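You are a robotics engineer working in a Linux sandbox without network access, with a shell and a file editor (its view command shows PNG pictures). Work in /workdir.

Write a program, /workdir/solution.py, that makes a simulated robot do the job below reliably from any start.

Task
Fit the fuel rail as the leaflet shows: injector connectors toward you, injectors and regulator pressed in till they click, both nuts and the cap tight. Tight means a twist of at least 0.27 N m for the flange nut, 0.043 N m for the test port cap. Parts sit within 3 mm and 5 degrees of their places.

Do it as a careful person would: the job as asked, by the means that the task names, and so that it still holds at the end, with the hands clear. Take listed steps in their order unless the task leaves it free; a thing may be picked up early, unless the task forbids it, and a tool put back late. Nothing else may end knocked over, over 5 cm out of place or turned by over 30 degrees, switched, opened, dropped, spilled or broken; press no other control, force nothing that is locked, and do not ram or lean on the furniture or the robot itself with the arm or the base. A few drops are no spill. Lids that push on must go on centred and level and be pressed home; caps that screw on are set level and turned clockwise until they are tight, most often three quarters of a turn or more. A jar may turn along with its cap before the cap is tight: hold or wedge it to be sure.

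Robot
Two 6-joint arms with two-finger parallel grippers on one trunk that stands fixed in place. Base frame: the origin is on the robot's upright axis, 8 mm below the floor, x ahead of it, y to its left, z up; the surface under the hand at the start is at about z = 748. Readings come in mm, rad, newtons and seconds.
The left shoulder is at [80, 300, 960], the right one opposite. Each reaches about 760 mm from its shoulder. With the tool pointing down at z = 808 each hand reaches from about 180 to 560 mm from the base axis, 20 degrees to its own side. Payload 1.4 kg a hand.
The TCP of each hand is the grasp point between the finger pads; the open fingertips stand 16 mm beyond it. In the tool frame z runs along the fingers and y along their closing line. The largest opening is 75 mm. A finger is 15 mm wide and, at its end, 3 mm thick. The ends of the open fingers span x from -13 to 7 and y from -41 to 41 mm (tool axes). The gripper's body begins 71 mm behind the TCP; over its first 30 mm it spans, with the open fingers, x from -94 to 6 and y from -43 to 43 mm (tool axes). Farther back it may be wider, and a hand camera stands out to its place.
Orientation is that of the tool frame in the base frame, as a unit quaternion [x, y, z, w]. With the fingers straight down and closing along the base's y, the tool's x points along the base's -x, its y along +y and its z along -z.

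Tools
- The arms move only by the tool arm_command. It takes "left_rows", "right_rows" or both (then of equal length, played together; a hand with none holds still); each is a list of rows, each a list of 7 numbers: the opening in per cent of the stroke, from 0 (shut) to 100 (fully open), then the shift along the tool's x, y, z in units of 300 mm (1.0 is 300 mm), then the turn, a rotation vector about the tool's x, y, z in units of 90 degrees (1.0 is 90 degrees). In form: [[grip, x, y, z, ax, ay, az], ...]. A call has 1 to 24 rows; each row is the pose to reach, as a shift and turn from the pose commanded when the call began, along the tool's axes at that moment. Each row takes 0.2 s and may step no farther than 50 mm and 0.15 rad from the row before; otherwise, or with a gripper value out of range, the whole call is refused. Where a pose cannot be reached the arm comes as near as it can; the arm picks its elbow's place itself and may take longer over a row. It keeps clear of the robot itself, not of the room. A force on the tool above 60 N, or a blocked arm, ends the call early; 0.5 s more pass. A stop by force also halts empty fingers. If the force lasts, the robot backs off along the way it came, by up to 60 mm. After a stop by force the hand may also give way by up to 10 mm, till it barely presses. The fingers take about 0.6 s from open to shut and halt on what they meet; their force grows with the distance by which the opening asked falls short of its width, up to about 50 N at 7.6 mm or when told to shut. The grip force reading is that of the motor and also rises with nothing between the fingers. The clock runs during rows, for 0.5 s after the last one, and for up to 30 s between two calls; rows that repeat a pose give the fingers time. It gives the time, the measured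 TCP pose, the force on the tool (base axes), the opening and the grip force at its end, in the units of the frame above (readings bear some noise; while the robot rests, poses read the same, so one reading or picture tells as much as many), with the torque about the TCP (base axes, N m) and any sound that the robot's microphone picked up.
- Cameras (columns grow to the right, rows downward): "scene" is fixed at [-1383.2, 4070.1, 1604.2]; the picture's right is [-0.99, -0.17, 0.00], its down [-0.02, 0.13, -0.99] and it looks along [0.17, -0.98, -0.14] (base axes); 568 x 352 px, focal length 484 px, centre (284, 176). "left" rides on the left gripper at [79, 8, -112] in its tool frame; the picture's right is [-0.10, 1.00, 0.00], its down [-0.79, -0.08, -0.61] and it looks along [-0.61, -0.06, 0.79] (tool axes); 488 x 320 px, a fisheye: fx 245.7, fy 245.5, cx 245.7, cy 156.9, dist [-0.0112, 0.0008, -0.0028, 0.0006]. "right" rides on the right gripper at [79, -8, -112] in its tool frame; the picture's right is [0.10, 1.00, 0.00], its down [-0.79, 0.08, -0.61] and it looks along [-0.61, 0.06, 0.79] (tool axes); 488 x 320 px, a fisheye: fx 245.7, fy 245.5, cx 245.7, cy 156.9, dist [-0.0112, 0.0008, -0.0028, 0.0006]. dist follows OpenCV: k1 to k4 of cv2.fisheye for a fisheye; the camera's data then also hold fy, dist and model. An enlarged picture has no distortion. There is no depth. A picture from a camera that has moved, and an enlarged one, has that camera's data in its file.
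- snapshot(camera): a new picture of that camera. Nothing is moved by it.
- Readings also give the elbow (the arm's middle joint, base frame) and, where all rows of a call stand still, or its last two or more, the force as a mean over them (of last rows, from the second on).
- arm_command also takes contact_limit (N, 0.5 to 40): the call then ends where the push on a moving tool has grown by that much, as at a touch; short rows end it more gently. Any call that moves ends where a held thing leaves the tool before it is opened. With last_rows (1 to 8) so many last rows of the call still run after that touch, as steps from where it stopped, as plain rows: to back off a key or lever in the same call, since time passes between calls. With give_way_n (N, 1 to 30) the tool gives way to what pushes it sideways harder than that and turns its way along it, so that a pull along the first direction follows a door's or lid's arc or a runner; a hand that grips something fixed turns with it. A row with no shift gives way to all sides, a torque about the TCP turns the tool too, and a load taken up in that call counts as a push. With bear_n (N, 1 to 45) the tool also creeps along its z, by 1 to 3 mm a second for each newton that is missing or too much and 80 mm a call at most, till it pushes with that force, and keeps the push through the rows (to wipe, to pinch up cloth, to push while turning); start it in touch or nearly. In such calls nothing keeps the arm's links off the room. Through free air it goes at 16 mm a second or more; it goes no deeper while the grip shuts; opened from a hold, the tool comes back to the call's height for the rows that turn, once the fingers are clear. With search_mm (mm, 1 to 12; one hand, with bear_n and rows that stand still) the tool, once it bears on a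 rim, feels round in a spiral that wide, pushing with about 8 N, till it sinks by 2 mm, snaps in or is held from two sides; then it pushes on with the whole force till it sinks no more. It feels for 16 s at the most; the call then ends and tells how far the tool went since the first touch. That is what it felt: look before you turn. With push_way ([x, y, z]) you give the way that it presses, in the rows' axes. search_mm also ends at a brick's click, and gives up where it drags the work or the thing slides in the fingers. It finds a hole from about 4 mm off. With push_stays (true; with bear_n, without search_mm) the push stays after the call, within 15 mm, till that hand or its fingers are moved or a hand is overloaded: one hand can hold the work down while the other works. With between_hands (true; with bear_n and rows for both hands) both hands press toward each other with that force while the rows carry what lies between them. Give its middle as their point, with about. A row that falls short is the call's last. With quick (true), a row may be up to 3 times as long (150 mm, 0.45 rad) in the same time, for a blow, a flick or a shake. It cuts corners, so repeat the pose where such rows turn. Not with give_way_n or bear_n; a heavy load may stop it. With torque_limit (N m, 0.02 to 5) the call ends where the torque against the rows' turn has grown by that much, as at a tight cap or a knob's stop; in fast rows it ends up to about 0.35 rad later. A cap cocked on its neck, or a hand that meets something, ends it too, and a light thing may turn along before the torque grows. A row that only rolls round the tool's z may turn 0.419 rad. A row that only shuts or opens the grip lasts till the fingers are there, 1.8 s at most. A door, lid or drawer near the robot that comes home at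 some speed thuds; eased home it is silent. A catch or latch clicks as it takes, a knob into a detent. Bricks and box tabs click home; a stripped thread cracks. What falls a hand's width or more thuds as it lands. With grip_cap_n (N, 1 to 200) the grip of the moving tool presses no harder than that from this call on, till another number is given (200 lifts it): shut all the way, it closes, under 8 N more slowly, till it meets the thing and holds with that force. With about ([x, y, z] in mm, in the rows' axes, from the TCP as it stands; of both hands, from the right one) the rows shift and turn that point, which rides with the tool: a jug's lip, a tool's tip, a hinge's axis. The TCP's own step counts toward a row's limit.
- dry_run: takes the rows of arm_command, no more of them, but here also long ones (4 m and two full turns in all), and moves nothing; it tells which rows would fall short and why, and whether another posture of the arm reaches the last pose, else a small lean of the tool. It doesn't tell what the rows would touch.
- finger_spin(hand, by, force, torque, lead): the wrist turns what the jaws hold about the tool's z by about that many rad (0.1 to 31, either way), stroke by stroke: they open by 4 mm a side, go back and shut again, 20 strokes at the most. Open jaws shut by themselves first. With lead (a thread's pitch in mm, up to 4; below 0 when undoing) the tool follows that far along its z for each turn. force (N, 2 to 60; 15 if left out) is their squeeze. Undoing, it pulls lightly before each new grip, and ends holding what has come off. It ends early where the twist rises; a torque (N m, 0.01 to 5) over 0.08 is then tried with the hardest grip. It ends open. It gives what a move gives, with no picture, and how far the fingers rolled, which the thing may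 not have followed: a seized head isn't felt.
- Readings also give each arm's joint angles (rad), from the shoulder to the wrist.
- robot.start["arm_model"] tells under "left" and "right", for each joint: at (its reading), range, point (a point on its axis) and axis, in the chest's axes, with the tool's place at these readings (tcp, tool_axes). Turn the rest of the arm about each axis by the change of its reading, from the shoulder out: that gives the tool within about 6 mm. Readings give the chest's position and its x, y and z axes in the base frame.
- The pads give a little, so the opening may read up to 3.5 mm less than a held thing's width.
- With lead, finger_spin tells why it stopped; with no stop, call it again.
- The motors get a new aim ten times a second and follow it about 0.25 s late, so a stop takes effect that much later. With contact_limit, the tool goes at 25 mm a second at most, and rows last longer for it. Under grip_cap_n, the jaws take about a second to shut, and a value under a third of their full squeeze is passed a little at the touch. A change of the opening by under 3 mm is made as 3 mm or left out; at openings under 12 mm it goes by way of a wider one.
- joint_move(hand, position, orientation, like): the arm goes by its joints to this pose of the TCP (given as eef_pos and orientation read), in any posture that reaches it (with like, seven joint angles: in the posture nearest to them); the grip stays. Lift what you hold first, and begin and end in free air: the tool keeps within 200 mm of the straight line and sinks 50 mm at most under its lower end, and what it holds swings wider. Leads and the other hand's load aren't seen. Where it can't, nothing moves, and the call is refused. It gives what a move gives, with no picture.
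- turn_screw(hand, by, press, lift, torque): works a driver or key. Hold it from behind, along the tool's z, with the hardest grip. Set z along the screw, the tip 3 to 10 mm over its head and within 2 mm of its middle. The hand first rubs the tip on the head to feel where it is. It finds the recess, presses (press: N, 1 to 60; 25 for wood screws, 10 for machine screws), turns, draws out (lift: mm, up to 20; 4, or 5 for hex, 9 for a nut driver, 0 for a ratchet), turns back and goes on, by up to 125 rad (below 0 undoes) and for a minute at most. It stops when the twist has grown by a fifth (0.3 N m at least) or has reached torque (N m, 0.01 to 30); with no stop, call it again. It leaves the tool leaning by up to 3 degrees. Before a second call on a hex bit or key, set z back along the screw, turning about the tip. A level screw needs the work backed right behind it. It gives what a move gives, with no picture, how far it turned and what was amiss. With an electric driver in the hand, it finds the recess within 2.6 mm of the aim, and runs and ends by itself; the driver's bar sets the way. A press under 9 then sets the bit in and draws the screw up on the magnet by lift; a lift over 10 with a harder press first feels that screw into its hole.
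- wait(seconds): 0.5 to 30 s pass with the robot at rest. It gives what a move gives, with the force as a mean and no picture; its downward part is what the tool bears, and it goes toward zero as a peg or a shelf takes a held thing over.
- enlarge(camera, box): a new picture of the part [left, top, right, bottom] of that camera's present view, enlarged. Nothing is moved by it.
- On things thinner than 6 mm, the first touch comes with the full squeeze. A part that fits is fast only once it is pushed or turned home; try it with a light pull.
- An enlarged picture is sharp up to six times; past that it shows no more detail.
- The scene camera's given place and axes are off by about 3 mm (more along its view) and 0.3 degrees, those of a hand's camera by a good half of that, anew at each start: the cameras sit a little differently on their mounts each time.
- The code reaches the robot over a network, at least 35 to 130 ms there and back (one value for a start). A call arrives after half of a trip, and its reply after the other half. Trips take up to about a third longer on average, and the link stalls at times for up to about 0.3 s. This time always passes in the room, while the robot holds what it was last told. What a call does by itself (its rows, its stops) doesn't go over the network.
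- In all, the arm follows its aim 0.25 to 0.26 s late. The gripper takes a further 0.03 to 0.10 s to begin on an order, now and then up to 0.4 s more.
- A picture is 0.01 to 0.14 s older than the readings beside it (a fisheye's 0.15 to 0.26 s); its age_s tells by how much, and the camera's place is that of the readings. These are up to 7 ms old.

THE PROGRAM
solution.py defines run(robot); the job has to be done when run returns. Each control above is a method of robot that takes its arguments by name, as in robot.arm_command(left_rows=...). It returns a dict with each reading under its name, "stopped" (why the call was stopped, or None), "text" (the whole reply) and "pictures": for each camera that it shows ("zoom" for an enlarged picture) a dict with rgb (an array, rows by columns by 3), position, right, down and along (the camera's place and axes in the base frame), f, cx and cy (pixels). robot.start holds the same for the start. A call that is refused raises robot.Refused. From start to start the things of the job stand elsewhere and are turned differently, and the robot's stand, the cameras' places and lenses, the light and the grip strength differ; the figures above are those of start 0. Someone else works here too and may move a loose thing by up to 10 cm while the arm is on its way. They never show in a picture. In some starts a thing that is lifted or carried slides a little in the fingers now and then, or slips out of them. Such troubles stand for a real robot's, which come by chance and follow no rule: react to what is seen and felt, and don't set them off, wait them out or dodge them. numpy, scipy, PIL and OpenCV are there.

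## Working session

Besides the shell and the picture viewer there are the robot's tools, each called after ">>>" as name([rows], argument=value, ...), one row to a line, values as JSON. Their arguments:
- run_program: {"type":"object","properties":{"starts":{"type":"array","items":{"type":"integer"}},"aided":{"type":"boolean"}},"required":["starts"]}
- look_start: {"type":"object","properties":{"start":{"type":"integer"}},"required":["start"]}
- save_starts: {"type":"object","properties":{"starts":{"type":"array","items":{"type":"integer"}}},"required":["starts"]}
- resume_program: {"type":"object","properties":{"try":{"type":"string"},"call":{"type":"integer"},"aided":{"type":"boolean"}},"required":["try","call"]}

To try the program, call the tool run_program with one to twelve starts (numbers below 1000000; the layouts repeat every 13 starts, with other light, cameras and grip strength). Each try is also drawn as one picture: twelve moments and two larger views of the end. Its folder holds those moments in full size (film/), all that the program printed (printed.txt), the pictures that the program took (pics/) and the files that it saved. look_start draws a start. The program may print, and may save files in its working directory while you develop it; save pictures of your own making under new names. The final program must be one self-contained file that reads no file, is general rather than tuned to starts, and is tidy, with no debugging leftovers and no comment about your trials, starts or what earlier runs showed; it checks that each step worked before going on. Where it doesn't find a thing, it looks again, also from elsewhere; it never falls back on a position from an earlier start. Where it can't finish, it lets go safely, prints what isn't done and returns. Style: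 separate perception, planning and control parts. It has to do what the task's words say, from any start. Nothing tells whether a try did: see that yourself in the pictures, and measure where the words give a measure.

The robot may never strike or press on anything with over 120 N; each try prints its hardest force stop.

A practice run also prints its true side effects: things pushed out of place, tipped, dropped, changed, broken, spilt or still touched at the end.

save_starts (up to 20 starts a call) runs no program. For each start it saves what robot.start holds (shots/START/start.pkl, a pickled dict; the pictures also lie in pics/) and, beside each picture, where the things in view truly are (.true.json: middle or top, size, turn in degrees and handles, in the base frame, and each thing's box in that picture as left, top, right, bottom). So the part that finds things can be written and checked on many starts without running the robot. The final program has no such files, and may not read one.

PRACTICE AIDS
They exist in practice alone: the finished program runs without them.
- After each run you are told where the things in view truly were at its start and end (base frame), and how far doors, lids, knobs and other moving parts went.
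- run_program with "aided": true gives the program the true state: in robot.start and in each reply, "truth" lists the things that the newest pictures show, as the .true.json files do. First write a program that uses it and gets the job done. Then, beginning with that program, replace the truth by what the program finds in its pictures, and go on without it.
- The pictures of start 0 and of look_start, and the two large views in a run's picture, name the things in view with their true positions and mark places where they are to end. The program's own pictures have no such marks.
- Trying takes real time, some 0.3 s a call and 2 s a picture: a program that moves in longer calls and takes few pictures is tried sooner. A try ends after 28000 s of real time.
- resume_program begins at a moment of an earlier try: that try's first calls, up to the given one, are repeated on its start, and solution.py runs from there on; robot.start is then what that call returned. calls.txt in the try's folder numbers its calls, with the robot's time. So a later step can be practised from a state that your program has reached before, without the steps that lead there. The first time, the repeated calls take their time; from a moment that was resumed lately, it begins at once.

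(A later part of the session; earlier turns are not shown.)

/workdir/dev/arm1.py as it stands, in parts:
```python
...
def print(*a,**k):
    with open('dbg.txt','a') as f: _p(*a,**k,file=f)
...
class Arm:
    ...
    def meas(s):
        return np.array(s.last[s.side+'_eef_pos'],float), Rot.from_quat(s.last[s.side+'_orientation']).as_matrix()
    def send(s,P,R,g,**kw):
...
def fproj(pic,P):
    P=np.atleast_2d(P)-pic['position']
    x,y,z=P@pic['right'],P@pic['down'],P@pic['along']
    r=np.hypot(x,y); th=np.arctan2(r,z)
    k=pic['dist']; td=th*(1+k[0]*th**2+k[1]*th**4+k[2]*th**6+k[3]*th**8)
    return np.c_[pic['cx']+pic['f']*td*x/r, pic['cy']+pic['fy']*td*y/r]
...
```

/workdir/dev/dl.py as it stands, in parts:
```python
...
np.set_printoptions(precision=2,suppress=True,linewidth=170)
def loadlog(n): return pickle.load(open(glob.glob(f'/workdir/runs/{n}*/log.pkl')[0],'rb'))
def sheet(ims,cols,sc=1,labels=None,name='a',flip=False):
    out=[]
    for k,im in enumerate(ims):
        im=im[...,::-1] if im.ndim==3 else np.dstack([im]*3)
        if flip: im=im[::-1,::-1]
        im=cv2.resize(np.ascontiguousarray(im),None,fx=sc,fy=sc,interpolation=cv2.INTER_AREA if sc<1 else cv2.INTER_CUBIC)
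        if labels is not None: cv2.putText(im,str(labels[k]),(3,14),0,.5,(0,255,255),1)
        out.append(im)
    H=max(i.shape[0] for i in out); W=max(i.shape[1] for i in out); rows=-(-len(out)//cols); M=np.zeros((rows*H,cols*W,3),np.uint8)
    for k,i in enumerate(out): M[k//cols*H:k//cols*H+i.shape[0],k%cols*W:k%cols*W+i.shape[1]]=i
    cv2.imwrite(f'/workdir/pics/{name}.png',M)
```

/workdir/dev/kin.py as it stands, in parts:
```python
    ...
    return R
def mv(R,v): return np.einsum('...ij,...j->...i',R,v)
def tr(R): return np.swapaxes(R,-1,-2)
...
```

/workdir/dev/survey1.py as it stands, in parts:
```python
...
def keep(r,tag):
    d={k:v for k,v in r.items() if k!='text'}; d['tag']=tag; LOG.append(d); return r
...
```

View /workdir/pics/a.png

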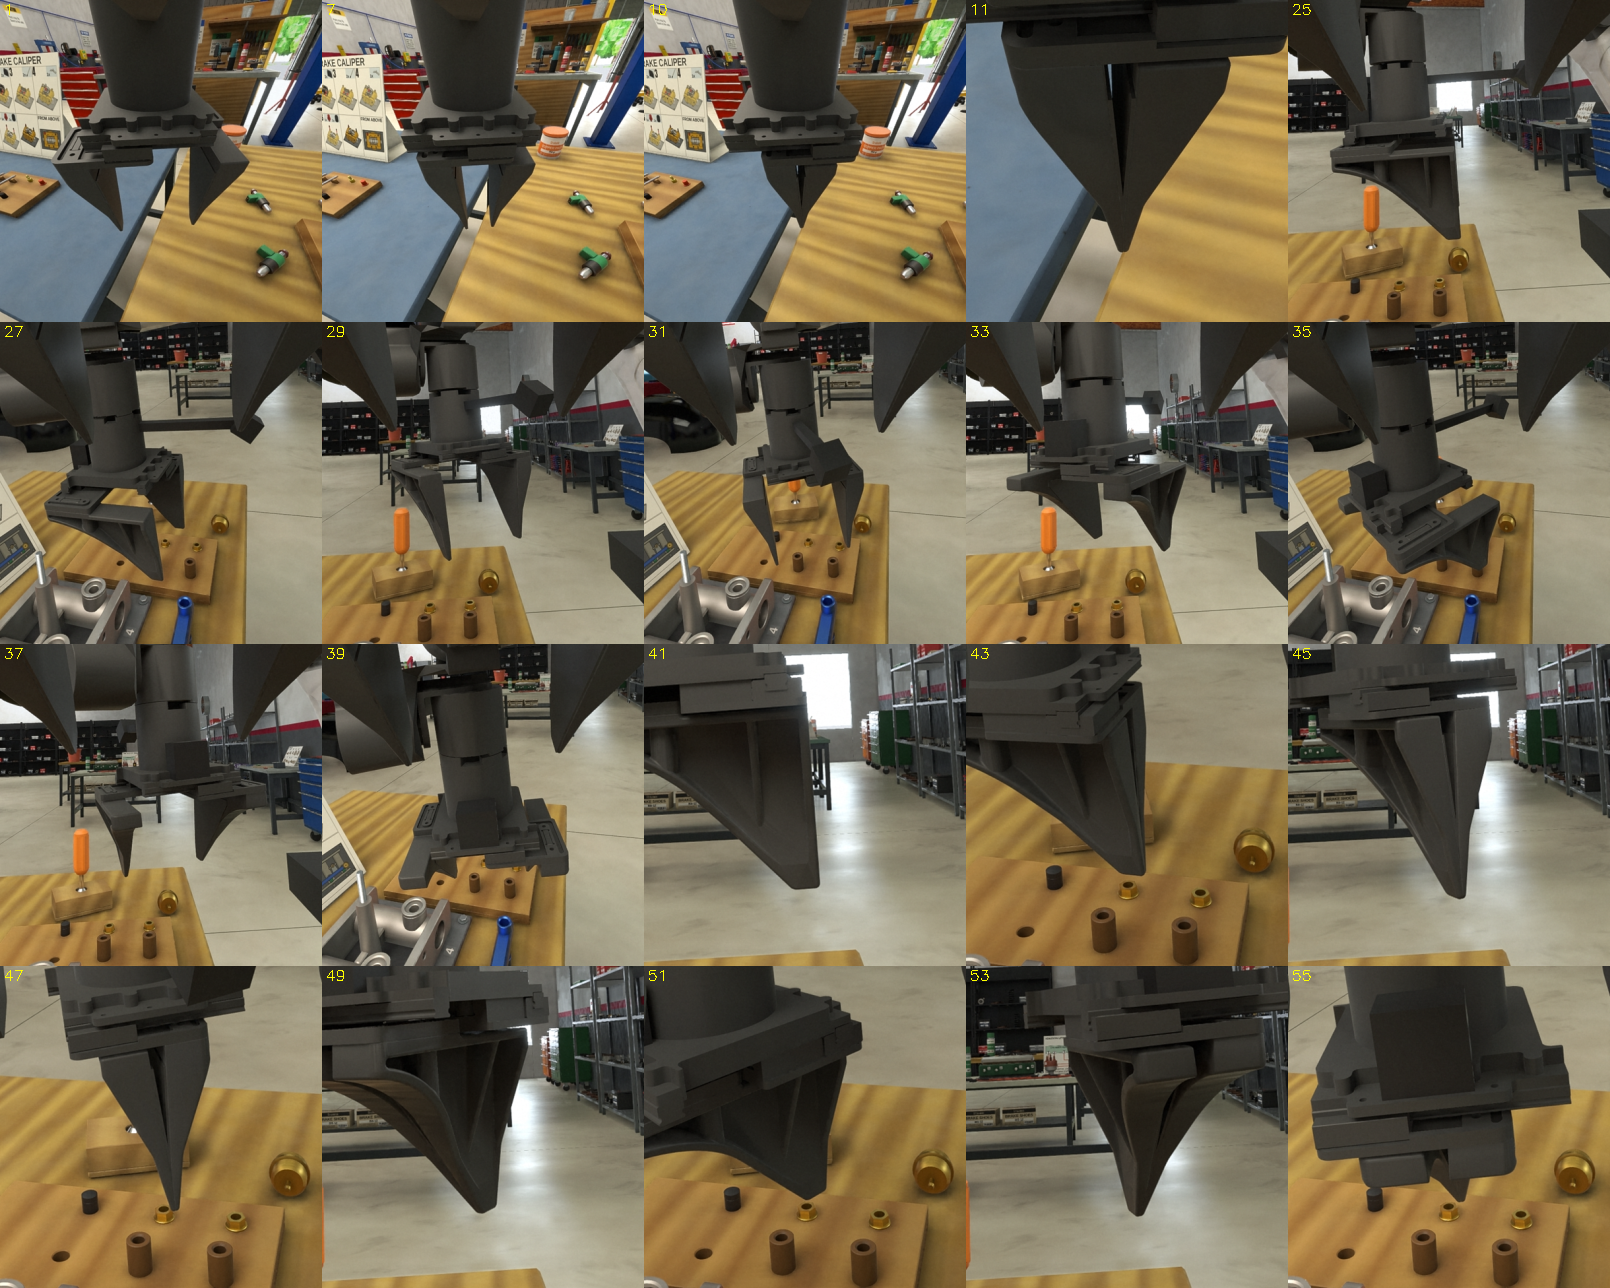

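```bash
mkdir -p /workdir/src; cd /workdir; cat > src/a_geometry.py <<'EOF'
"""Fits a fuel rail to its manifold with two arms and their hand cameras.

The file has five parts: geometry, shapes of the things, perception, planning
and control, and the job itself.  Lengths are in mm, angles in rad unless named
otherwise, and a pose is a 4 x 4 matrix.
"""
import re

import cv2
import numpy as np
from scipy.spatial import ConvexHull
from scipy.spatial.transform import Rotation

# =============================================================================
# Geometry
# =============================================================================

X, Y, Z = np.eye(3)
DEG = np.pi / 180


def unit(v):
    v = np.asarray(v, float)
    return v / np.maximum(np.linalg.norm(v, axis=-1, keepdims=True), 1e-12)


def length(v):
    return np.linalg.norm(v, axis=-1)


def dot(a, b):
    return np.sum(a * b, axis=-1)


def wrap(angle):
    return (angle + np.pi) % (2 * np.pi) - np.pi


def angle_between(a, b):
    return np.arccos(np.clip(dot(unit(a), unit(b)), -1, 1))


def heading(v):
    return np.arctan2(v[..., 1], v[..., 0])


def rot(axis, angle):
    """Rotation matrices about the x (0), y (1) or z (2) axis."""
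    angle = np.asarray(angle, float)
    matrix = np.zeros(angle.shape + (3, 3))
    i, j = (axis + 1) % 3, (axis + 2) % 3
    matrix[..., axis, axis] = 1
    matrix[..., i, i] = matrix[..., j, j] = np.cos(angle)
    matrix[..., j, i] = np.sin(angle)
    matrix[..., i, j] = -np.sin(angle)
    return matrix


def rotation(vector):
    return Rotation.from_rotvec(vector).as_matrix()


def rotation_vector(matrix):
    return Rotation.from_matrix(matrix).as_rotvec()


def swing(a, b):
    """The shortest rotation that takes direction a to direction b."""
    axis = np.cross(a, b)
    if length(axis) < 1e-9:
        axis = square_to(a)
    return rotation(unit(axis) * angle_between(a, b))


def square_to(v):
    return unit(np.cross(v, X if abs(unit(v)[0]) < 0.8 else Y))


def transposed(matrix):
    return np.swapaxes(matrix, -1, -2)


def turned(matrix, v):
    return np.einsum('...ij,...j->...i', matrix, v)


def pose(position=(0, 0, 0), axes=np.eye(3)):
    position, axes = np.asarray(position, float), np.asarray(axes, float)
    result = np.zeros(np.broadcast_shapes(position.shape[:-1], axes.shape[:-2]) + (4, 4))
    result[..., :3, :3] = axes
    result[..., :3, 3] = position
    result[..., 3, 3] = 1
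    return result


def place_of(frame):
    return frame[..., :3, 3]


def axes_of(frame):
    return frame[..., :3, :3]


def axis_of(frame, index=2):
    return frame[..., :3, index]


def inverse(frame):
    back = transposed(axes_of(frame))
    return pose(-turned(back, place_of(frame)), back)


def carry(frame, points):
    """Points given in a frame, in that frame's parent."""
    return np.asarray(points, float) @ transposed(axes_of(frame)) + place_of(frame)


def shifted(frame, shift):
    return pose(place_of(frame) + shift, axes_of(frame))


def nudged(frame, step):
    """The frame moved by step[:3] and turned about its own origin by step[3:]."""
    return pose(place_of(frame) + step[..., :3], rotation(step[..., 3:]) @ axes_of(frame))


def difference(goal, frame):
    """The step for which nudged(frame, step) is the goal."""
    turn = rotation_vector(axes_of(goal) @ transposed(axes_of(frame)))
    return np.concatenate([place_of(goal) - place_of(frame), turn], axis=-1)


def turned_about(frame, point, matrix):
    return pose(point + turned(matrix, place_of(frame) - point), matrix @ axes_of(frame))


def lever(arm):
    """Turns a step of a frame into the step of a point that rides at arm from it."""
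    matrix = np.eye(6)
    matrix[:3, 3:] = np.cross(np.eye(3), arm).T
    return matrix


def spread(shift, turn_deg, axes=np.eye(3)):
    """Covariance of a step, from standard deviations along and about the given axes."""
    sigma = np.r_[np.broadcast_to(shift, 3), np.broadcast_to(turn_deg, 3) * DEG]
    frame = np.kron(np.eye(2), axes)
    return frame @ np.diag(sigma ** 2) @ frame.T


class Kinematics:
    """Closed-form kinematics of one arm; both arms use the same signs of the angles."""

    OFFSET, UPPER, WRIST = 20.0, 264.0, 74.0
    FORE = np.array([245.0, 0.0, 60.0])
    TOOL = np.array([44.0, 0.0, 166.3])
    TOOL_AXES = np.array([[0, 0, 1.0], [0, 1, 0], [-1, 0, 0]])
    LIMITS = np.array([[-2.58, 2.58], [-1.536, 2.059], [-1.536, 1.484],
                       [-1.536, 1.536], [-1.536, 1.536], [-2.059, 2.059]])

    def __init__(self, side):
        self.sign = 1 if side == 'left' else -1
        self.base = np.array([60.0, 300.0 * self.sign, 960.0])

    def chain(self, q):
        """Tool pose, a point on each joint's axis, and each joint's axis."""
        q = np.asarray(q, float)
        column = rot(2, q[..., 0])
        upper = column @ rot(1, q[..., 1])
        fore = upper @ rot(1, q[..., 2])
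        wrist = fore @ rot(1, q[..., 3])
        hand = wrist @ rot(2, q[..., 4])
        tool = hand @ rot(0, q[..., 5]) @ self.TOOL_AXES
        shoulder = self.base + self.OFFSET * column[..., 0]
        elbow = shoulder + self.UPPER * upper[..., 2]
        knuckle = elbow + fore @ self.FORE
        centre = knuckle + self.WRIST * wrist[..., 0]
        points = [np.broadcast_to(self.base, elbow.shape), shoulder, elbow, knuckle, centre, centre]
        axes = [column[..., 2]] + [column[..., 1]] * 3 + [wrist[..., 2], hand[..., 0]]
        return pose(centre + tool @ self.TOOL, tool), np.stack(points, -2), np.stack(axes, -2)

    def forward(self, q):
        return self.chain(q)[0]

    def jacobian(self, q):
        tool, points, axes = self.chain(q)
        linear = np.cross(axes, place_of(tool)[..., None, :] - points)
        return transposed(np.concatenate([linear, axes], axis=-1))

    def solve(self, tool):
        """Joint angles for tool poses, and how far they keep from the limits (< 0: no reach)."""
        centre = place_of(tool) - axes_of(tool) @ self.TOOL - self.base
        yaw = heading(centre)
        local = rot(2, -yaw) @ axes_of(tool) @ self.TOOL_AXES.T
        lean = np.arcsin(np.clip(local[..., 1, 0], -1, 1))
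        pitch = np.arctan2(-local[..., 2, 0], local[..., 0, 0])
        pitch = np.where(pitch < -1.5, pitch + 2 * np.pi, pitch)
        roll = np.arctan2(-local[..., 1, 2], local[..., 1, 1])
        out = length(centre[..., :2]) - self.OFFSET - self.WRIST * np.cos(pitch)
        up = centre[..., 2] + self.WRIST * np.sin(pitch)
        fore = length(self.FORE)
        cosine = (out ** 2 + up ** 2 - self.UPPER ** 2 - fore ** 2) / (2 * self.UPPER * fore)
        bend = np.arccos(np.clip(cosine, -1, 1))
        shoulder = np.arctan2(out, up) - np.arctan2(fore * np.sin(bend), self.UPPER + fore * np.cos(bend))
        elbow = bend - np.arctan2(self.FORE[0], self.FORE[2])
        q = np.stack([yaw, shoulder, elbow, pitch - shoulder - elbow, lean, roll], axis=-1)
        margin = np.minimum(q - self.LIMITS[:, 0], self.LIMITS[:, 1] - q).min(axis=-1)
        return q, np.minimum(margin, np.where(cosine < 1, bend - 0.3, 0.7 - cosine))
EOF
cat > src/b_shape.py <<'EOF'


# =============================================================================
# Shapes
# =============================================================================

class Shape:
    """A rigid thing's surfaces (to hide things), edges (to be seen) and bulk (to be avoided)."""

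    def __init__(self):
        self.cones = np.zeros((0, 10))    # origin, axis, r0, z0, r1, z1
        self.hulls = []                   # planes of convex bodies
        self.edges = np.zeros((0, 11))    # point, tangent or axis, radius, slope, side, spacing, group
        self.rods = np.zeros((0, 8))      # middle, axis, radius, half length
        self.boxes = np.zeros((0, 6))     # middle, half sizes
        self.groups = 0

    @staticmethod
    def _stations(span):
        count = max(2, int(span / 0.7))
        return (np.arange(count) + 0.5) / count

    def _mark(self, points, directions, span, radius=0.0, slope=0.0, side=0.0):
        rows = np.zeros((len(points), 11))
        rows[:, :3], rows[:, 3:6], rows[:, 6] = points, directions, radius
        rows[:, 7:] = slope, side, span / len(points), self.groups
        self.edges = np.vstack([self.edges, rows])
        self.groups += 1

    def line(self, a, b):
        a, b = np.array(a, float), np.array(b, float)
        span = length(b - a)
        self._mark(a + self._stations(span)[:, None] * (b - a), unit(b - a), span)

    def loop(self, corners):
        for a, b in zip(corners, np.roll(corners, -1, axis=0)):
            self.line(a, b)

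    def circle(self, centre, axis, radius):
        u = square_to(axis)
        v = np.cross(axis, u)
        angle = 2 * np.pi * self._stations(2 * np.pi * radius)[:, None]
        self._mark(centre + radius * (np.cos(angle) * u + np.sin(angle) * v),
                   np.cos(angle) * v - np.sin(angle) * u, 2 * np.pi * radius)

    def lathe(self, origin, axis, profile):
        """A turned body.  Profile rows are (radius, height, flags): 'o' shows the circle
        there, '|' the outline from there to the next row."""
        origin = np.array(origin, float)
        for (r0, z0, flags), following in zip(profile, profile[1:] + [None]):
            if 'o' in flags:
                self.circle(origin + z0 * axis, axis, r0)
            if following is None:
                break
            r1, z1 = following[:2]
            z1 = z1 if abs(z1 - z0) > 1e-3 else z0 + 1e-3
            self.cones = np.vstack([self.cones, [*origin, *axis, r0, z0, r1, z1]])
            if '|' in flags:
                span = np.hypot(r1 - r0, z1 - z0)
                part = self._stations(span)
                for side in (-1, 1):
                    self._mark(origin + (z0 + part[:, None] * (z1 - z0)) * axis, axis, span,
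                               r0 + part * (r1 - r0), (r1 - r0) / (z1 - z0), side)

    def hull(self, corners):
        self.hulls.append(np.unique(np.round(ConvexHull(corners).equations, 6), axis=0))

    def block(self, low, high):
        """A box that hides things and is to be avoided."""
        self.hull([(x, y, z) for x in (low[0], high[0]) for y in (low[1], high[1]) for z in (low[2], high[2])])
        self.box(low, high)

    def box(self, low, high):
        low, high = np.array(low, float), np.array(high, float)
        self.boxes = np.vstack([self.boxes, [*(low + high) / 2, *np.abs(high - low) / 2]])

    def rod(self, origin, axis, radius, z0, z1):
        middle = np.array(origin, float) + axis * (z0 + z1) / 2
        self.rods = np.vstack([self.rods, [*middle, *axis, radius, abs(z1 - z0) / 2]])

    def edge_points(self, eye):
        """Edge samples as seen from eye: points, tangents, points to test for sight, validity."""
        points, tangents = self.edges[:, :3].copy(), self.edges[:, 3:6].copy()
        probes, valid = points.copy(), np.ones(len(points), bool)
        rows = np.flatnonzero(self.edges[:, 8])
        centre, axis = points[rows], tangents[rows]
        radius, slope, side = self.edges[rows, 6:9].T
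        height = dot(eye - centre, axis)
        across = eye - centre - height[:, None] * axis
        cosine = (radius + slope * height) / np.maximum(length(across), 1e-6)
        valid[rows] = np.abs(cosine) < 0.95
        sine = side * np.sqrt(np.maximum(1 - cosine ** 2, 0))
        radial = cosine[:, None] * unit(across) + sine[:, None] * np.cross(axis, unit(across))
        points[rows] = centre + radius[:, None] * radial
        probes[rows] = points[rows] + 0.1 * radial
        tangents[rows] = unit(axis + slope[:, None] * radial)
        return points, tangents, probes, valid

    def first_hit(self, eye, rays):
        """Distance along each ray from eye to the nearest surface."""
        nearest = np.full(len(rays), np.inf)
        if len(self.cones):
            origin, axis = self.cones[:, :3], self.cones[:, 3:6]
            r0, z0, r1, z1 = self.cones[:, 6:].T
            middle = origin + axis * (z0 + z1)[:, None] / 2 - eye
            bound = np.maximum(r0, r1) ** 2 + (z1 - z0) ** 2 / 4
            ray, cone = np.nonzero(dot(middle, middle) - (rays @ middle.T) ** 2 < bound)
            start = (eye - origin)[cone]
            height, climb = dot(start, axis[cone]), dot(rays[ray], axis[cone])
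            slope = ((r1 - r0) / (z1 - z0))[cone]
            radius = r0[cone] + slope * (height - z0[cone])
            a = 1 - climb ** 2 * (1 + slope ** 2)
            b = dot(start, rays[ray]) - climb * (height + slope * radius)
            c = dot(start, start) - height ** 2 - radius ** 2
            root = b * b - a * c
            a = np.where(np.abs(a) < 1e-12, 1e-12, a)
            for sign in (-1, 1):
                t = (-b + sign * np.sqrt(np.abs(root))) / a
                z = height + t * climb
                hit = (root > 0) & (t > 0) & ((z - z0[cone]) * (z - z1[cone]) <= 0)
                np.minimum.at(nearest, ray[hit], t[hit])
        for planes in self.hulls:
            rate = rays @ planes[:, :3].T
            t = -(planes[:, :3] @ eye + planes[:, 3]) / np.where(np.abs(rate) < 1e-9, 1e-9, rate)
            enter = np.where(rate < -1e-9, t, 0).max(axis=1)
            leave = np.where(rate < -1e-9, np.inf, t).min(axis=1)
            nearest = np.where((enter < leave) & (enter > 0), np.minimum(nearest, enter), nearest)
        return nearest

    def distance(self, points):
        """Signed distance from points to the bulk."""
        nearest = np.full(len(points), np.inf)
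        for box in self.boxes:
            gap = np.abs(points - box[:3]) - box[3:]
            nearest = np.minimum(nearest, length(np.maximum(gap, 0)) + np.minimum(gap.max(axis=1), 0))
        for rod in self.rods:
            offset = points - rod[:3]
            along = offset @ rod[3:6]
            out = np.sqrt(np.maximum(dot(offset, offset) - along ** 2, 0)) - rod[6]
            end = np.abs(along) - rod[7]
            gap = np.hypot(np.maximum(out, 0), np.maximum(end, 0)) + np.minimum(np.maximum(out, end), 0)
            nearest = np.minimum(nearest, gap)
        return nearest


class Thing:
    """A shape at a pose, with the job's common size factor."""

    def __init__(self, kind, shape, frame, scale=1.0):
        self.kind, self.shape, self.frame, self.scale = kind, shape, frame, scale

    def at(self, frame):
        return Thing(self.kind, self.shape, frame, self.scale)

    @property
    def place(self):
        return place_of(self.frame)

    def point(self, local):
        return carry(self.frame, np.asarray(local, float) * self.scale)

    def local(self, points):
        return carry(inverse(self.frame), points) / self.scale

    def first_hit(self, eye, rays):
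        return self.shape.first_hit(self.local(eye), rays @ axes_of(self.frame)) * self.scale

    def distance(self, points):
        return self.shape.distance(self.local(points)) * self.scale
EOF
cat > src/d_vision.py <<'EOF'


# =============================================================================
# Perception
# =============================================================================

class Picture:
    """One picture with its lens, and the pose at which its camera is believed to be."""

    def __init__(self, data, camera, hand):
        self.rgb = data['rgb']
        self.focal = np.array([data['f'], data.get('fy', data['f'])])
        self.centre = np.array([data['cx'], data['cy']]) - 0.5
        self.bend = np.array(data['dist']) if 'dist' in data else None
        self.size = np.array(self.rgb.shape[1::-1])
        self.camera = camera
        self.hand = hand
        self._smooth = {}

    @property
    def eye(self):
        return place_of(self.camera)

    def _bent(self, angle):
        return angle * np.polyval([*self.bend[::-1], 1], angle ** 2)

    def project(self, points):
        local = (np.asarray(points, float) - self.eye) @ axes_of(self.camera)
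        if self.bend is None:
            return self.centre + self.focal * local[..., :2] / np.maximum(local[..., 2:], 1e-3)
        out = np.maximum(length(local[..., :2]), 1e-9)
        angle = np.minimum(np.arctan2(out, local[..., 2]), 1.6)
        return self.centre + self.focal * local[..., :2] * (self._bent(angle) / out)[..., None]

    def rays(self, pixels):
        flat = (np.asarray(pixels, float) - self.centre) / self.focal
        if self.bend is not None:
            bent = np.maximum(length(flat), 1e-9)
            angle = bent
            for _ in range(3):
                angle = angle + bent - self._bent(angle)
            flat = flat * (np.tan(np.minimum(angle, 1.5)) / bent)[..., None]
        local = np.concatenate([flat, np.ones(flat.shape[:-1] + (1,))], axis=-1)
        return unit(local) @ axes_of(self.camera).T

    def inside(self, pixels, border=2):
        within = np.all((pixels >= border) & (pixels <= self.size - 1 - border), axis=-1)
        if self.bend is not None:
            within &= length((pixels - self.centre) / self.focal) < 1.02
        return within

    def smooth(self, blur):
        """The picture blurred, on a scale on which steps count alike in light and shade."""
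        if blur not in self._smooth:
            self._smooth[blur] = np.log(cv2.GaussianBlur(self.rgb.astype(np.float32), (0, 0), blur) + 25)
        return self._smooth[blur]

    def sample(self, image, pixels):
        flat = np.ascontiguousarray(pixels.reshape(pixels.shape[0], -1, 2), np.float32)
        values = cv2.remap(image, flat, None, cv2.INTER_LINEAR, borderMode=cv2.BORDER_REPLICATE)
        return values.reshape(pixels.shape[:-1] + image.shape[2:])

    def sees(self, points, others=(), slack=0.8):
        """Which points lie in the picture and are hidden neither by the hand nor by others."""
        seen = self.inside(self.project(points))
        for thing in (self.hand, *others):
            rows = np.flatnonzero(seen)
            offset = points[rows] - self.eye
            seen[rows] = thing.first_hit(self.eye, unit(offset)) > length(offset) - slack
        return seen


class EdgeTrace:
    """The visible edge samples of a thing in one picture, and the picture's edges across them."""

    CONTRAST = 0.035

    def __init__(self, picture, thing, others, pitch):
        """pitch: the wanted distance between samples, in pixels."""
        points, tangents, probes, valid = thing.shape.edge_points(thing.local(picture.eye))
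        points, tangents = thing.point(points), tangents @ axes_of(thing.frame).T
        pixels = picture.project(points)
        along = (picture.project(points + 0.01 * tangents) - pixels) * 100
        run = np.cumsum(np.minimum(length(along) * thing.shape.edges[:, 9] * thing.scale / pitch, 1))
        rows = np.flatnonzero(valid & (np.diff(np.floor(run), prepend=0) > 0) & picture.inside(pixels))
        rows = rows[picture.sees(thing.point(probes[rows]), (thing, *others))]
        self.picture, self.rows = picture, rows
        self.points, self.pixels, self.along = points[rows], pixels[rows], unit(along[rows])
        self.normals = self.along[:, ::-1] * [1, -1]
        pull = np.stack([dot(picture.project(self.points + 0.01 * axis) - self.pixels, self.normals)
                         for axis in (X, Y, Z)], axis=-1) * 100
        self.jacobian = np.hstack([pull, np.cross(self.points - thing.place, pull)])

    def strengths(self, reach, stride=1):
        """Edge strength from 0 to 1 at offsets -reach to reach (in strides) across each sample."""
        if not len(self.rows):
            return np.zeros((0, 2 * reach + 1))
        across = np.arange(-reach - 1, reach + 2)[:, None, None] * self.normals[:, None, None]
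        aside = np.array([-1.5, 0, 1.5])[:, None] * self.along[:, None, None]
        grid = self.pixels[:, None, None] + stride * (across + aside)
        colours = self.picture.sample(self.picture.smooth(0.7 * stride), grid)
        middle = colours.mean(axis=2)
        slope = length(middle[:, 2:] - middle[:, :-2]) / 2
        skew = length(colours[:, 1:-1, 2] - colours[:, 1:-1, 0]) / 3
        slope = slope * slope ** 2 / (slope ** 2 + 2 * skew ** 2 + 1e-9)
        return slope / (slope + self.CONTRAST) * self.picture.inside(grid[:, 1:-1, 1])

    def peaks(self, reach, stride=1, keep=4):
        """Offsets in pixels and strengths of the strongest edges across each sample."""
        strength = self.strengths(reach + 1, stride)
        before, middle, after = strength[:, :-2], strength[:, 1:-1], strength[:, 2:]
        top = np.where((middle >= before) & (middle > after), middle, 0)
        fraction = 0.5 * (after - before) / np.maximum(2 * middle - before - after, 1e-9)
        best = np.argsort(-top, axis=1)[:, :keep]
        offsets = best - reach + np.clip(np.take_along_axis(fraction, best, 1), -0.5, 0.5)
        return offsets * stride, np.take_along_axis(top, best, 1)


class Fit:
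    """The outcome of matching a thing's edges to pictures."""

    def __init__(self, thing, information, match, count):
        self.thing, self.information, self.match, self.count = thing, information, match, count


def fit_edges(thing, pictures, doubt, others=(), blurs=(4, 2, 1, 1), expected=None):
    """Moves a thing until its edges lie on those of the pictures.

    doubt is the covariance of its pose about expected (by default where it starts);
    blurs are the match tolerances in pixels, from coarse to fine.
    """
    expected = thing.frame if expected is None else expected
    stiffness = np.linalg.inv(doubt)
    information, match, count = np.zeros((6, 6)), 0.0, 0
    for blur in blurs:
        stride = max(1, int(round(blur / 2.5)))
        traces = [EdgeTrace(picture, thing, others, 3 + blur / 2) for picture in pictures]
        jacobian = np.vstack([trace.jacobian for trace in traces])
        count = len(jacobian)
        if count < 8:
            return Fit(thing, np.zeros((6, 6)), 0.0, count)
        found = [trace.peaks(int(np.ceil(3 * blur / stride)), stride) for trace in traces]
        offsets, strengths = (np.vstack(part) for part in zip(*found))
        strayed, step = difference(thing.frame, expected), np.zeros(6)
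        for sigma in blur * np.array([1.2, 1, 1, 0.8, 0.8, 0.7]):
            misses = offsets - (jacobian @ step)[:, None]
            votes = strengths ** 2 * np.exp(-0.5 * (misses / sigma) ** 2)
            votes /= votes.sum(axis=1, keepdims=True) + 0.08
            weight = votes.sum(axis=1) / (2 * sigma) ** 2
            pull = (votes * offsets).sum(axis=1) / (2 * sigma) ** 2
            information = jacobian.T @ (jacobian * weight[:, None])
            step = np.linalg.solve(information + stiffness, jacobian.T @ pull - stiffness @ strayed)
        match = float(votes.sum(axis=1).mean())
        thing = thing.at(nudged(thing.frame, step))
    return Fit(thing, information, match, count)


def slide_onto_edges(thing, picture, span, others=(), keep=1):
    """The thing shifted square to the line of sight, by up to span, to where its edges match best."""
    sight = unit(thing.place - picture.eye)
    plane = np.stack([square_to(sight), np.cross(sight, square_to(sight))])
    per_mm = picture.focal[0] / length(thing.place - picture.eye)
    stride = max(1, int(np.ceil(span * per_mm / 24)))
    trace = EdgeTrace(picture, thing, others, 3 + 2 * stride)
    if len(trace.rows) < 8:
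        return [thing]
    steps = int(np.ceil(span * per_mm / stride))
    reach = 2 * steps
    strength = trace.strengths(reach, stride)
    grid = np.stack(np.meshgrid(*[np.arange(-steps, steps + 1)] * 2), axis=-1) * stride / per_mm @ plane
    index = np.rint(grid.reshape(-1, 3) @ trace.jacobian[:, :3].T / stride).astype(int)
    score = strength[np.arange(len(strength)), np.clip(index + reach, 0, 2 * reach)].mean(axis=1)
    score = score.reshape(grid.shape[:2]).astype(np.float32)
    tops = np.argwhere(score >= cv2.dilate(score, np.ones((3, 3))))
    tops = tops[np.argsort(-score[tuple(tops.T)])[:keep]]
    return [thing.at(shifted(thing.frame, grid[row, column])) for row, column in tops]
EOF
cat > dev/models0.py <<'EOF'
MD=dict(pitch=91.,bz=71.2,br=17.,cr=12.6,cz=65.,hr=7.2,sx=44.3,sz=154.8,pz=111.6,pr=9.,pr0=14.,sr=4.,f0=-38.,f1=-26.,fz=60.,b0=92.,b1=104.,bwz=58.,wy=170.,wyb=166.,hz=31.5,hrad=16.,rr=21.,rz=31.5,cf=-63.4,cb=131.8,cy=202.4,tf=-52.1,tb=122.,ty=191.9,tr=8.5,tz=7.,plate=6.,kz=46.,kr=4.5)
def manifold_shape(pitch,bz,br,cr,cz,hr,sx,sz,pz,pr,pr0,sr,f0,f1,fz,b0,b1,bwz,wy,wyb,hz,hrad,rr,rz,cf,cb,cy,tf,tb,ty,tr,tz,plate,kz,kr):
    s=Shape()
    s.block((cf,-cy,0),(cb,cy,plate)); s.loop(np.array([(cf,-cy,plate),(cb,-cy,plate),(cb,cy,plate),(cf,cy,plate)]))
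    for x0,x1,z,w in ((f0,f1,fz,wy),(b0,b1,bwz,wyb)):
        s.block((x0,-w,plate),(x1,w,z))
        for x in (x0,x1):
            s.line((x,-w+10,z),(x,w-10,z))
            for y in (-w,w): s.line((x,y,plate+10),(x,y,z-10))
    for k in (1.5,.5,-.5,-1.5):
        y=k*pitch
        s.lathe((0,y,0),Z,[(br,rz,'|'),(br,bz,'o'),(cr,bz,'o'),(cr,cz,''),(hr,cz,'o'),(hr,rz+rr,'')])
        s.lathe((0,y,rz),X,[(rr,f1,'|'),(rr,b0,'')])
        s.circle(np.array([f0,y,hz]),X,hrad)
    for y in (-pitch,pitch):
        s.lathe((sx,y,0),Z,[(pr0,plate,'|'),(pr,pz,'o'),(sr,pz,'|'),(sr,sz,'o'),(0,sz,'')])
    for y in (-pitch,0,pitch): s.circle(np.array([f0,y,kz]),X,kr)
    for x in (tf,tb):
        for y in (-ty,ty): s.lathe((x,y,0),Z,[(tr,plate,''),(tr,tz,'o'),(0,tz+6,'')])
    return s
def hand_shape(width):
    s=Shape()
    for sg in (-1,1):
        s.hull([(x,sg*(width/2+y),z) for z,x0,x1,y0,y1 in [(17,-6,8,-1,4.5),(-62,-80,9,-1,26)] for x in (x0,x1) for y in (y0,y1)])
    s.hull([(x,y,z) for x in (-95,8) for y in (-70,70) for z in (-58,-250)])
    return s
EOF
cat > dev/vt.py <<'EOF'
import pickle,glob,sys,os,time
for f in sorted(glob.glob('/workdir/src/[a-d]_*.py')): exec(compile(open(f).read(),f,'exec'))
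np.set_printoptions(precision=2,suppress=True,linewidth=170)
def loadlog(n): return pickle.load(open(glob.glob(f'/workdir/runs/{n}*/log.pkl')[0],'rb'))
def sheet(ims,cols,sc=1,labels=None,name='a',flip=False):
    out=[]
    for k,im in enumerate(ims):
        im=im[...,::-1] if im.ndim==3 else np.dstack([im]*3)
        if flip: im=im[::-1,::-1]
        im=cv2.resize(np.ascontiguousarray(im),None,fx=sc,fy=sc,interpolation=cv2.INTER_AREA if sc<1 else cv2.INTER_CUBIC)
        if labels is not None: cv2.putText(im,str(labels[k]),(3,14),0,.5,(0,255,255),1)
        out.append(im)
    H=max(i.shape[0] for i in out); W=max(i.shape[1] for i in out); rows=-(-len(out)//cols); M=np.zeros((rows*H,cols*W,3),np.uint8)
    for k,i in enumerate(out): M[k//cols*H:k//cols*H+i.shape[0],k%cols*W:k%cols*W+i.shape[1]]=i
    cv2.imwrite(f'/workdir/pics/{name}.png',M)
def readcam(d): return pose(d['position'],Rotation.from_matrix(np.stack([d['right'],d['down'],d['along']],1)).as_matrix())
def readtool(st,side): return pose(st[side+'_eef_pos'],Rotation.from_quat(st[side+'_orientation']).as_matrix())
def overlay(pic,things,others=(),sc=1.5,pitch=5,handmask=False):
    im=cv2.resize(pic.rgb,None,fx=sc,fy=sc,interpolation=cv2.INTER_CUBIC)
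    for t in things:
        tr=EdgeTrace(pic,t,[o for o in (*things,*others) if o is not t],pitch)
        for u,v in tr.pixels: cv2.circle(im,(int(((u+.5)*sc-.5)*16),int(((v+.5)*sc-.5)*16)),12,(255,0,0),-1,cv2.LINE_AA,4)
    if handmask:
        g=np.stack(np.meshgrid(np.arange(im.shape[1]),np.arange(im.shape[0])),-1).reshape(-1,2)
        m=np.isfinite(pic.hand.first_hit(pic.eye,pic.rays((g+.5)/sc-.5))).reshape(im.shape[:2]).astype(np.uint8)
        im[m!=cv2.erode(m,np.ones((2,2)))]=(0,255,0)
    return im
EOF
cat > dev/fit1.py <<'EOF'
exec(open('/workdir/dev/vt.py').read()); exec(open('/workdir/dev/models0.py').read())
P=[e for e in loadlog('009') if e['kind']=='pic']
man=Thing('m',manifold_shape(**MD),pose([524.2,-54.4,748],rot(2,.04)))
def mk(e): return Picture(e['pic'],readcam(e['pic']),Thing('hand',hand_shape(75),readtool(e['state'],e['side'])))
ims=[]
for i in (1,31,175,181):
    p=mk(P[i]); t0=time.time()
    fits=[fit_edges(t,[p],spread(8,3),blurs=(6,4,2,2)) for t in slide_onto_edges(man,p,30,keep=3)]
    f=max(fits,key=lambda f:f.match); print([round(x.match,2) for x in fits],f.count,time.time()-t0)
    ims.append(overlay(p,[f.thing],handmask=True))
sheet(ims,2,1,flip=True)
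EOF
python3 dev/fit1.py
```

```text
[0.84, 0.6, 0.84] 976 0.1424870491027832
[0.85, 0.85, 0.79] 1345 0.1563100814819336
[0.87, 0.64, 0.87] 1081 0.13473272323608398
[0.85, 0.85, 0.61] 1122 0.14023160934448242
```

View /workdir/pics/a.png

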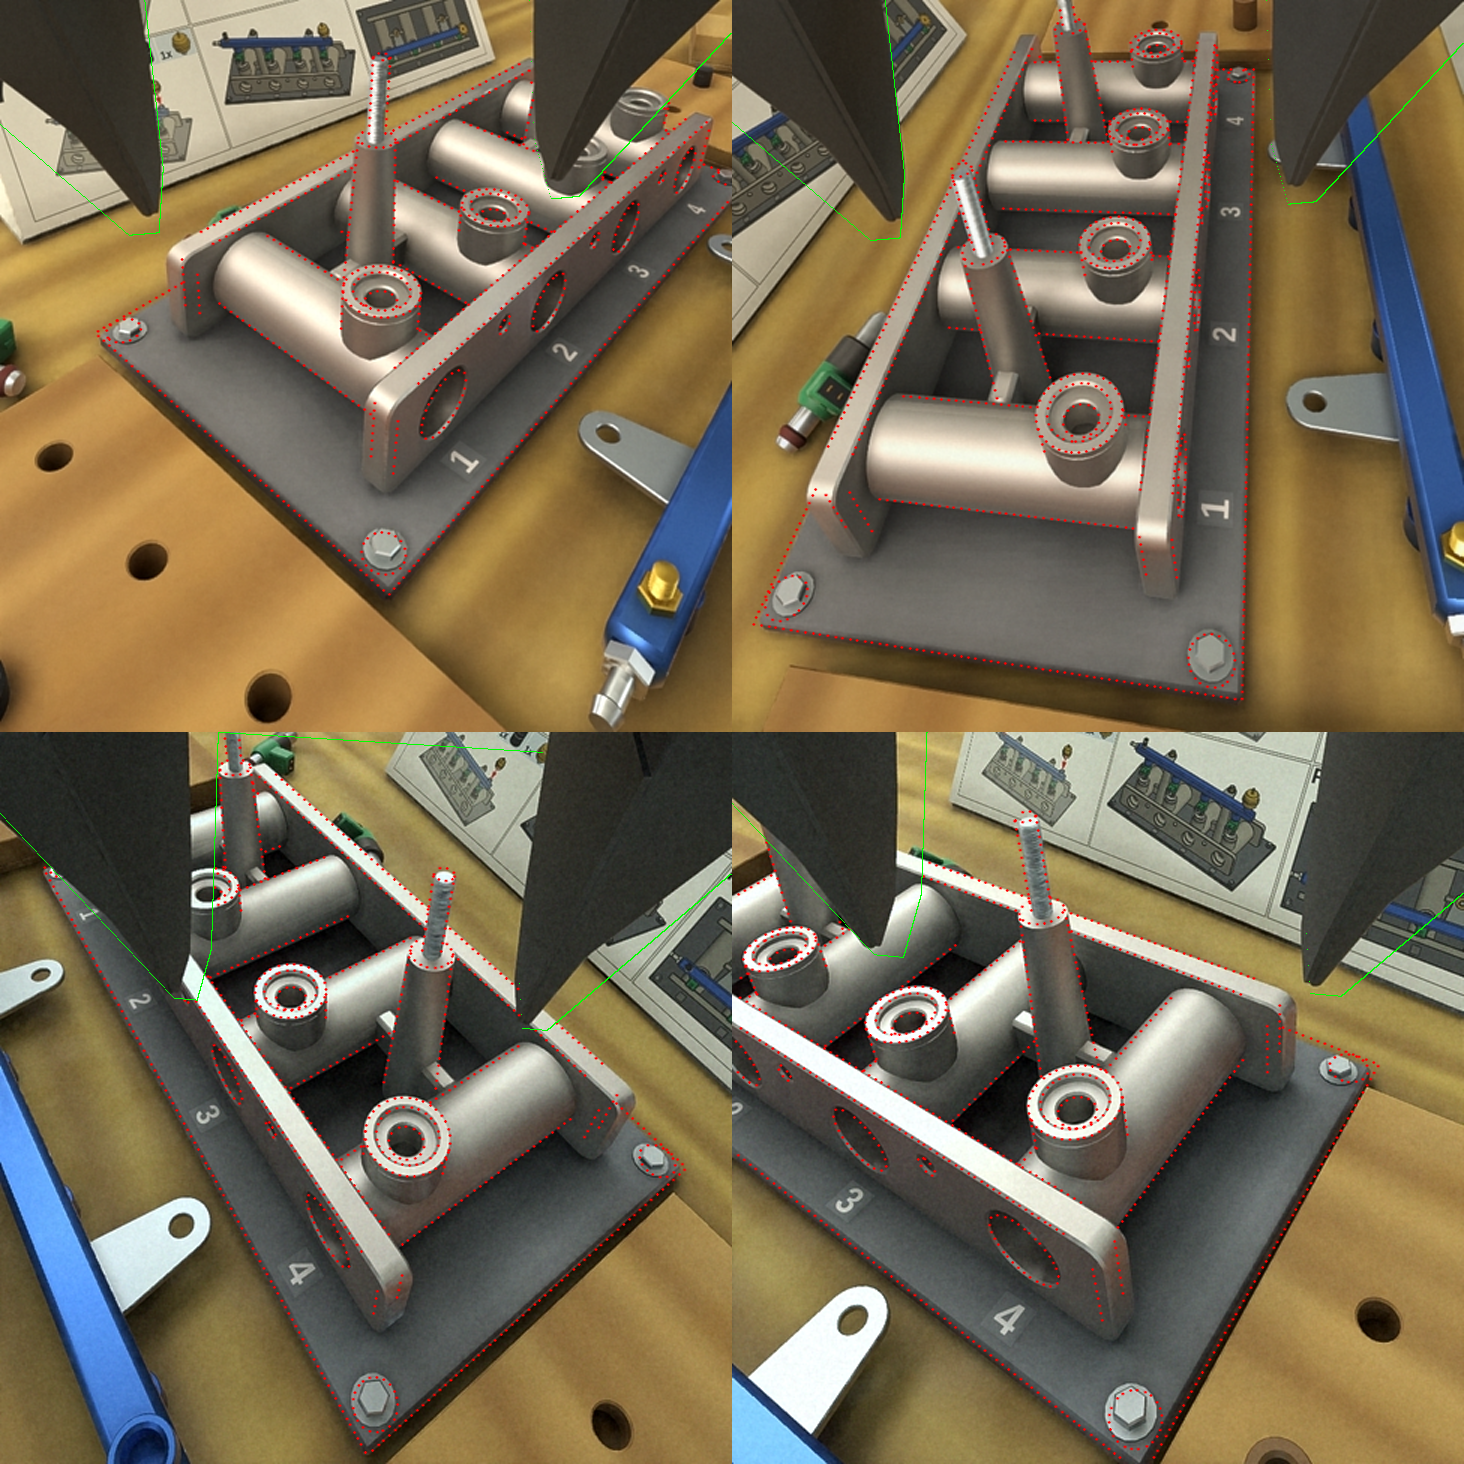

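```bash
cd /workdir; cat > dev/dimfit.py <<'EOF'
# offline joint fit of a parametric shape's dimensions and of per-stance poses
_counts=[]; _mode=['free',0]
def _st(span):
    if _mode[0]=='frozen': n=_counts[_mode[1]]; _mode[1]+=1
    else: n=max(2,int(span/.7)); _counts.append(n)
    return (np.arange(n)+.5)/n
Shape._stations=staticmethod(_st)
def dimfit(build,D,stances,blurs,fixed=(),dsig=1.5,verbose=True):
    """stances: list of dict(pics, thing(frame,scale), doubt, others, expected)"""
    names=[k for k in D if k not in fixed]; n=len(names); D0=dict(D)
    for blur in blurs:
        _counts.clear(); _mode[:]=['free',0]; base=build(**D); var=[]
        for k in names:
            _mode[:]=['frozen',0]; var.append(build(**{**D,k:D[k]+.02}))
        _mode[0]='free'
        stride=max(1,int(round(blur/2.5))); S=[]
        for st in stances:
            t=st['thing']; t.shape=base; J=[];O=[];W=[];G=[];MM=[]
            st.setdefault('expected',t.frame)
            vp={}
            for p in st['pics']:
                tr=EdgeTrace(p,t,st.get('others',()),3+blur/2)
                if len(tr.rows)<3: continue
                key=tuple(p.eye)
                if key not in vp: vp[key]=[v.edge_points(t.local(p.eye))[0] for v in var]
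                Jd=np.stack([dot(t.point(v[tr.rows])-tr.points,tr.jacobian[:,:3])/.02 for v in vp[key]],1)
                o,w=tr.peaks(int(np.ceil(3*blur/stride)),stride); J.append(np.hstack([tr.jacobian,Jd]));O.append(o);W.append(w);G.append(base.edges[tr.rows,10]);MM.append(length(tr.jacobian[:,:3]))
                p._smooth.clear()
            if J: S.append((st,np.vstack(J),np.vstack(O),np.vstack(W),np.concatenate(G),np.concatenate(MM)))
        dd=np.zeros(n); xs=[np.zeros(6) for _ in S]
        for sigma in blur*np.array([1.2,1,1,.8,.8,.7]):
            A=np.eye(n)/dsig**2; b=-np.array([D[k]-D0[k] for k in names])/dsig**2; keep=[]; stats=[]
            for (st,J,O,W,G,MM),x in zip(S,xs):
                mis=O-(J@np.r_[x,dd])[:,None]; v=W**2*np.exp(-.5*(mis/sigma)**2); v/=v.sum(1,keepdims=True)+.08
                H=J.T@(J*v.sum(1)[:,None])/(2*sigma)**2; g=J.T@(v*O).sum(1)/(2*sigma)**2; K=np.linalg.inv(st['doubt'])
                st['info']=H[:6,:6]; st['match']=v.sum(1).mean(); st['count']=len(J)
                Hi=np.linalg.inv(H[:6,:6]+K); g6=g[:6]-K@difference(st['thing'].frame,st['expected'])
                A+=H[6:,6:]-H[6:,:6]@Hi@H[:6,6:]; b+=g[6:]-H[6:,:6]@Hi@g6; keep.append((Hi,g6,H[:6,6:]))
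                stats.append(np.c_[G,v.sum(1),(v*mis).sum(1)/MM,(v*mis**2).sum(1)/MM**2])
            dd=np.linalg.solve(A,b); xs=[Hi@(g6-B@dd) for Hi,g6,B in keep]
        for (st,*_),x in zip(S,xs): st['thing']=st['thing'].at(nudged(st['thing'].frame,x))
        for k,d in zip(names,dd): D[k]+=d
        if verbose: print('blur',blur,'match %.3f'%np.mean([s[0]['match'] for s in S]),'max dd %.2f'%np.abs(dd).max())
    sd=np.sqrt(np.diag(np.linalg.inv(A)))
    print('dict('+','.join(f'{k}={D[k]:.2f}' for k in D)+')'); print('weak:',[(k,round(s,2)) for k,s in zip(names,sd) if s>.1])
    shape=build(**D)
    for st in stances: st['thing'].shape=shape
    return D,np.vstack(stats)
def groupstats(stats):
    for g in np.unique(stats[:,0]):
        s=stats[stats[:,0]==g]; w=s[:,1].sum()+1e-9
        print('g%d n%d m%.2f b%.2f s%.2f'%(g,len(s),s[:,1].mean(),s[:,2].sum()/w,np.sqrt(s[:,3].sum()/w)),end=' | ')
    print()
EOF
cat > dev/fit2.py <<'EOF'
exec(open('/workdir/dev/vt.py').read()); exec(open('/workdir/dev/models0.py').read()); exec(open('/workdir/dev/dimfit.py').read())
P=[e for e in loadlog('009') if e['kind']=='pic']
MD.update(wy=176,wyb=174,cb=129,f1=-27.5,b0=90,b1=101,fz=58,bwz=56)
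man=Thing('m',manifold_shape(**MD),pose([524.2,-54.4,748],rot(2,.04))); hs=hand_shape(75)
def mk(e): return Picture(e['pic'],readcam(e['pic']),Thing('hand',hs,readtool(e['state'],e['side'])))
ST=[]
for i in range(0,len(P),3):
    pics=[mk(e) for e in P[i:i+3]]
    f=max([fit_edges(t,pics[1:2],spread(8,3),blurs=(6,4,2,2)) for t in slide_onto_edges(man,pics[1],35,keep=3)],key=lambda f:f.match)
    ST.append(dict(pics=pics[1:],thing=f.thing,doubt=spread(10,5),i=i,m0=f.match))
print(np.sort([s['m0'] for s in ST])[:10])
D,stats=dimfit(manifold_shape,MD,ST,(4,3,2,1.5,1,1),fixed=('pitch','plate'))
pickle.dump((D,[(s['i'],s['thing'].frame,s['info']) for s in ST]),open('/workdir/dev/fit2.pkl','wb'))
fs=[(s['pics'][1].focal[0]/length(s['pics'][1].eye-[524,-54,800]),k) for k,s in enumerate(ST)]
ims=[overlay(ST[k]['pics'][1],[ST[k]['thing']],sc=1.5,pitch=7) for k in (4,22,45,60)]
sheet(ims,2,1,flip=True)
EOF
time python3 dev/fit2.py
```

```text
[0.61 0.76 0.76 0.76 0.77 0.77 0.77 0.78 0.78 0.78]
blur 4 match 0.844 max dd 4.71
blur 3 match 0.858 max dd 3.96
blur 2 match 0.819 max dd 3.72
blur 1.5 match 0.783 max dd 2.01
blur 1 match 0.707 max dd 2.46
blur 1 match 0.708 max dd 1.03
dict(pitch=91.00,bz=73.60,br=17.57,cr=13.65,cz=68.56,hr=7.02,sx=45.02,sz=156.69,pz=113.60,pr=10.20,pr0=13.97,sr=4.03,f0=-38.64,f1=-25.86,fz=60.04,b0=105.15,b1=118.20,bwz=43.47,wy=175.57,wyb=178.37,hz=34.40,hrad=16.91,rr=21.96,rz=32.86,cf=-64.66,cb=134.24,cy=203.31,tf=-51.18,tb=122.52,ty=192.75,tr=7.01,tz=8.97,plate=6.00,kz=49.60,kr=4.38)
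weak: [('tb', np.float64(0.12))]
real	0m40.133s
user	0m47.964s
sys	0m0.860s
```

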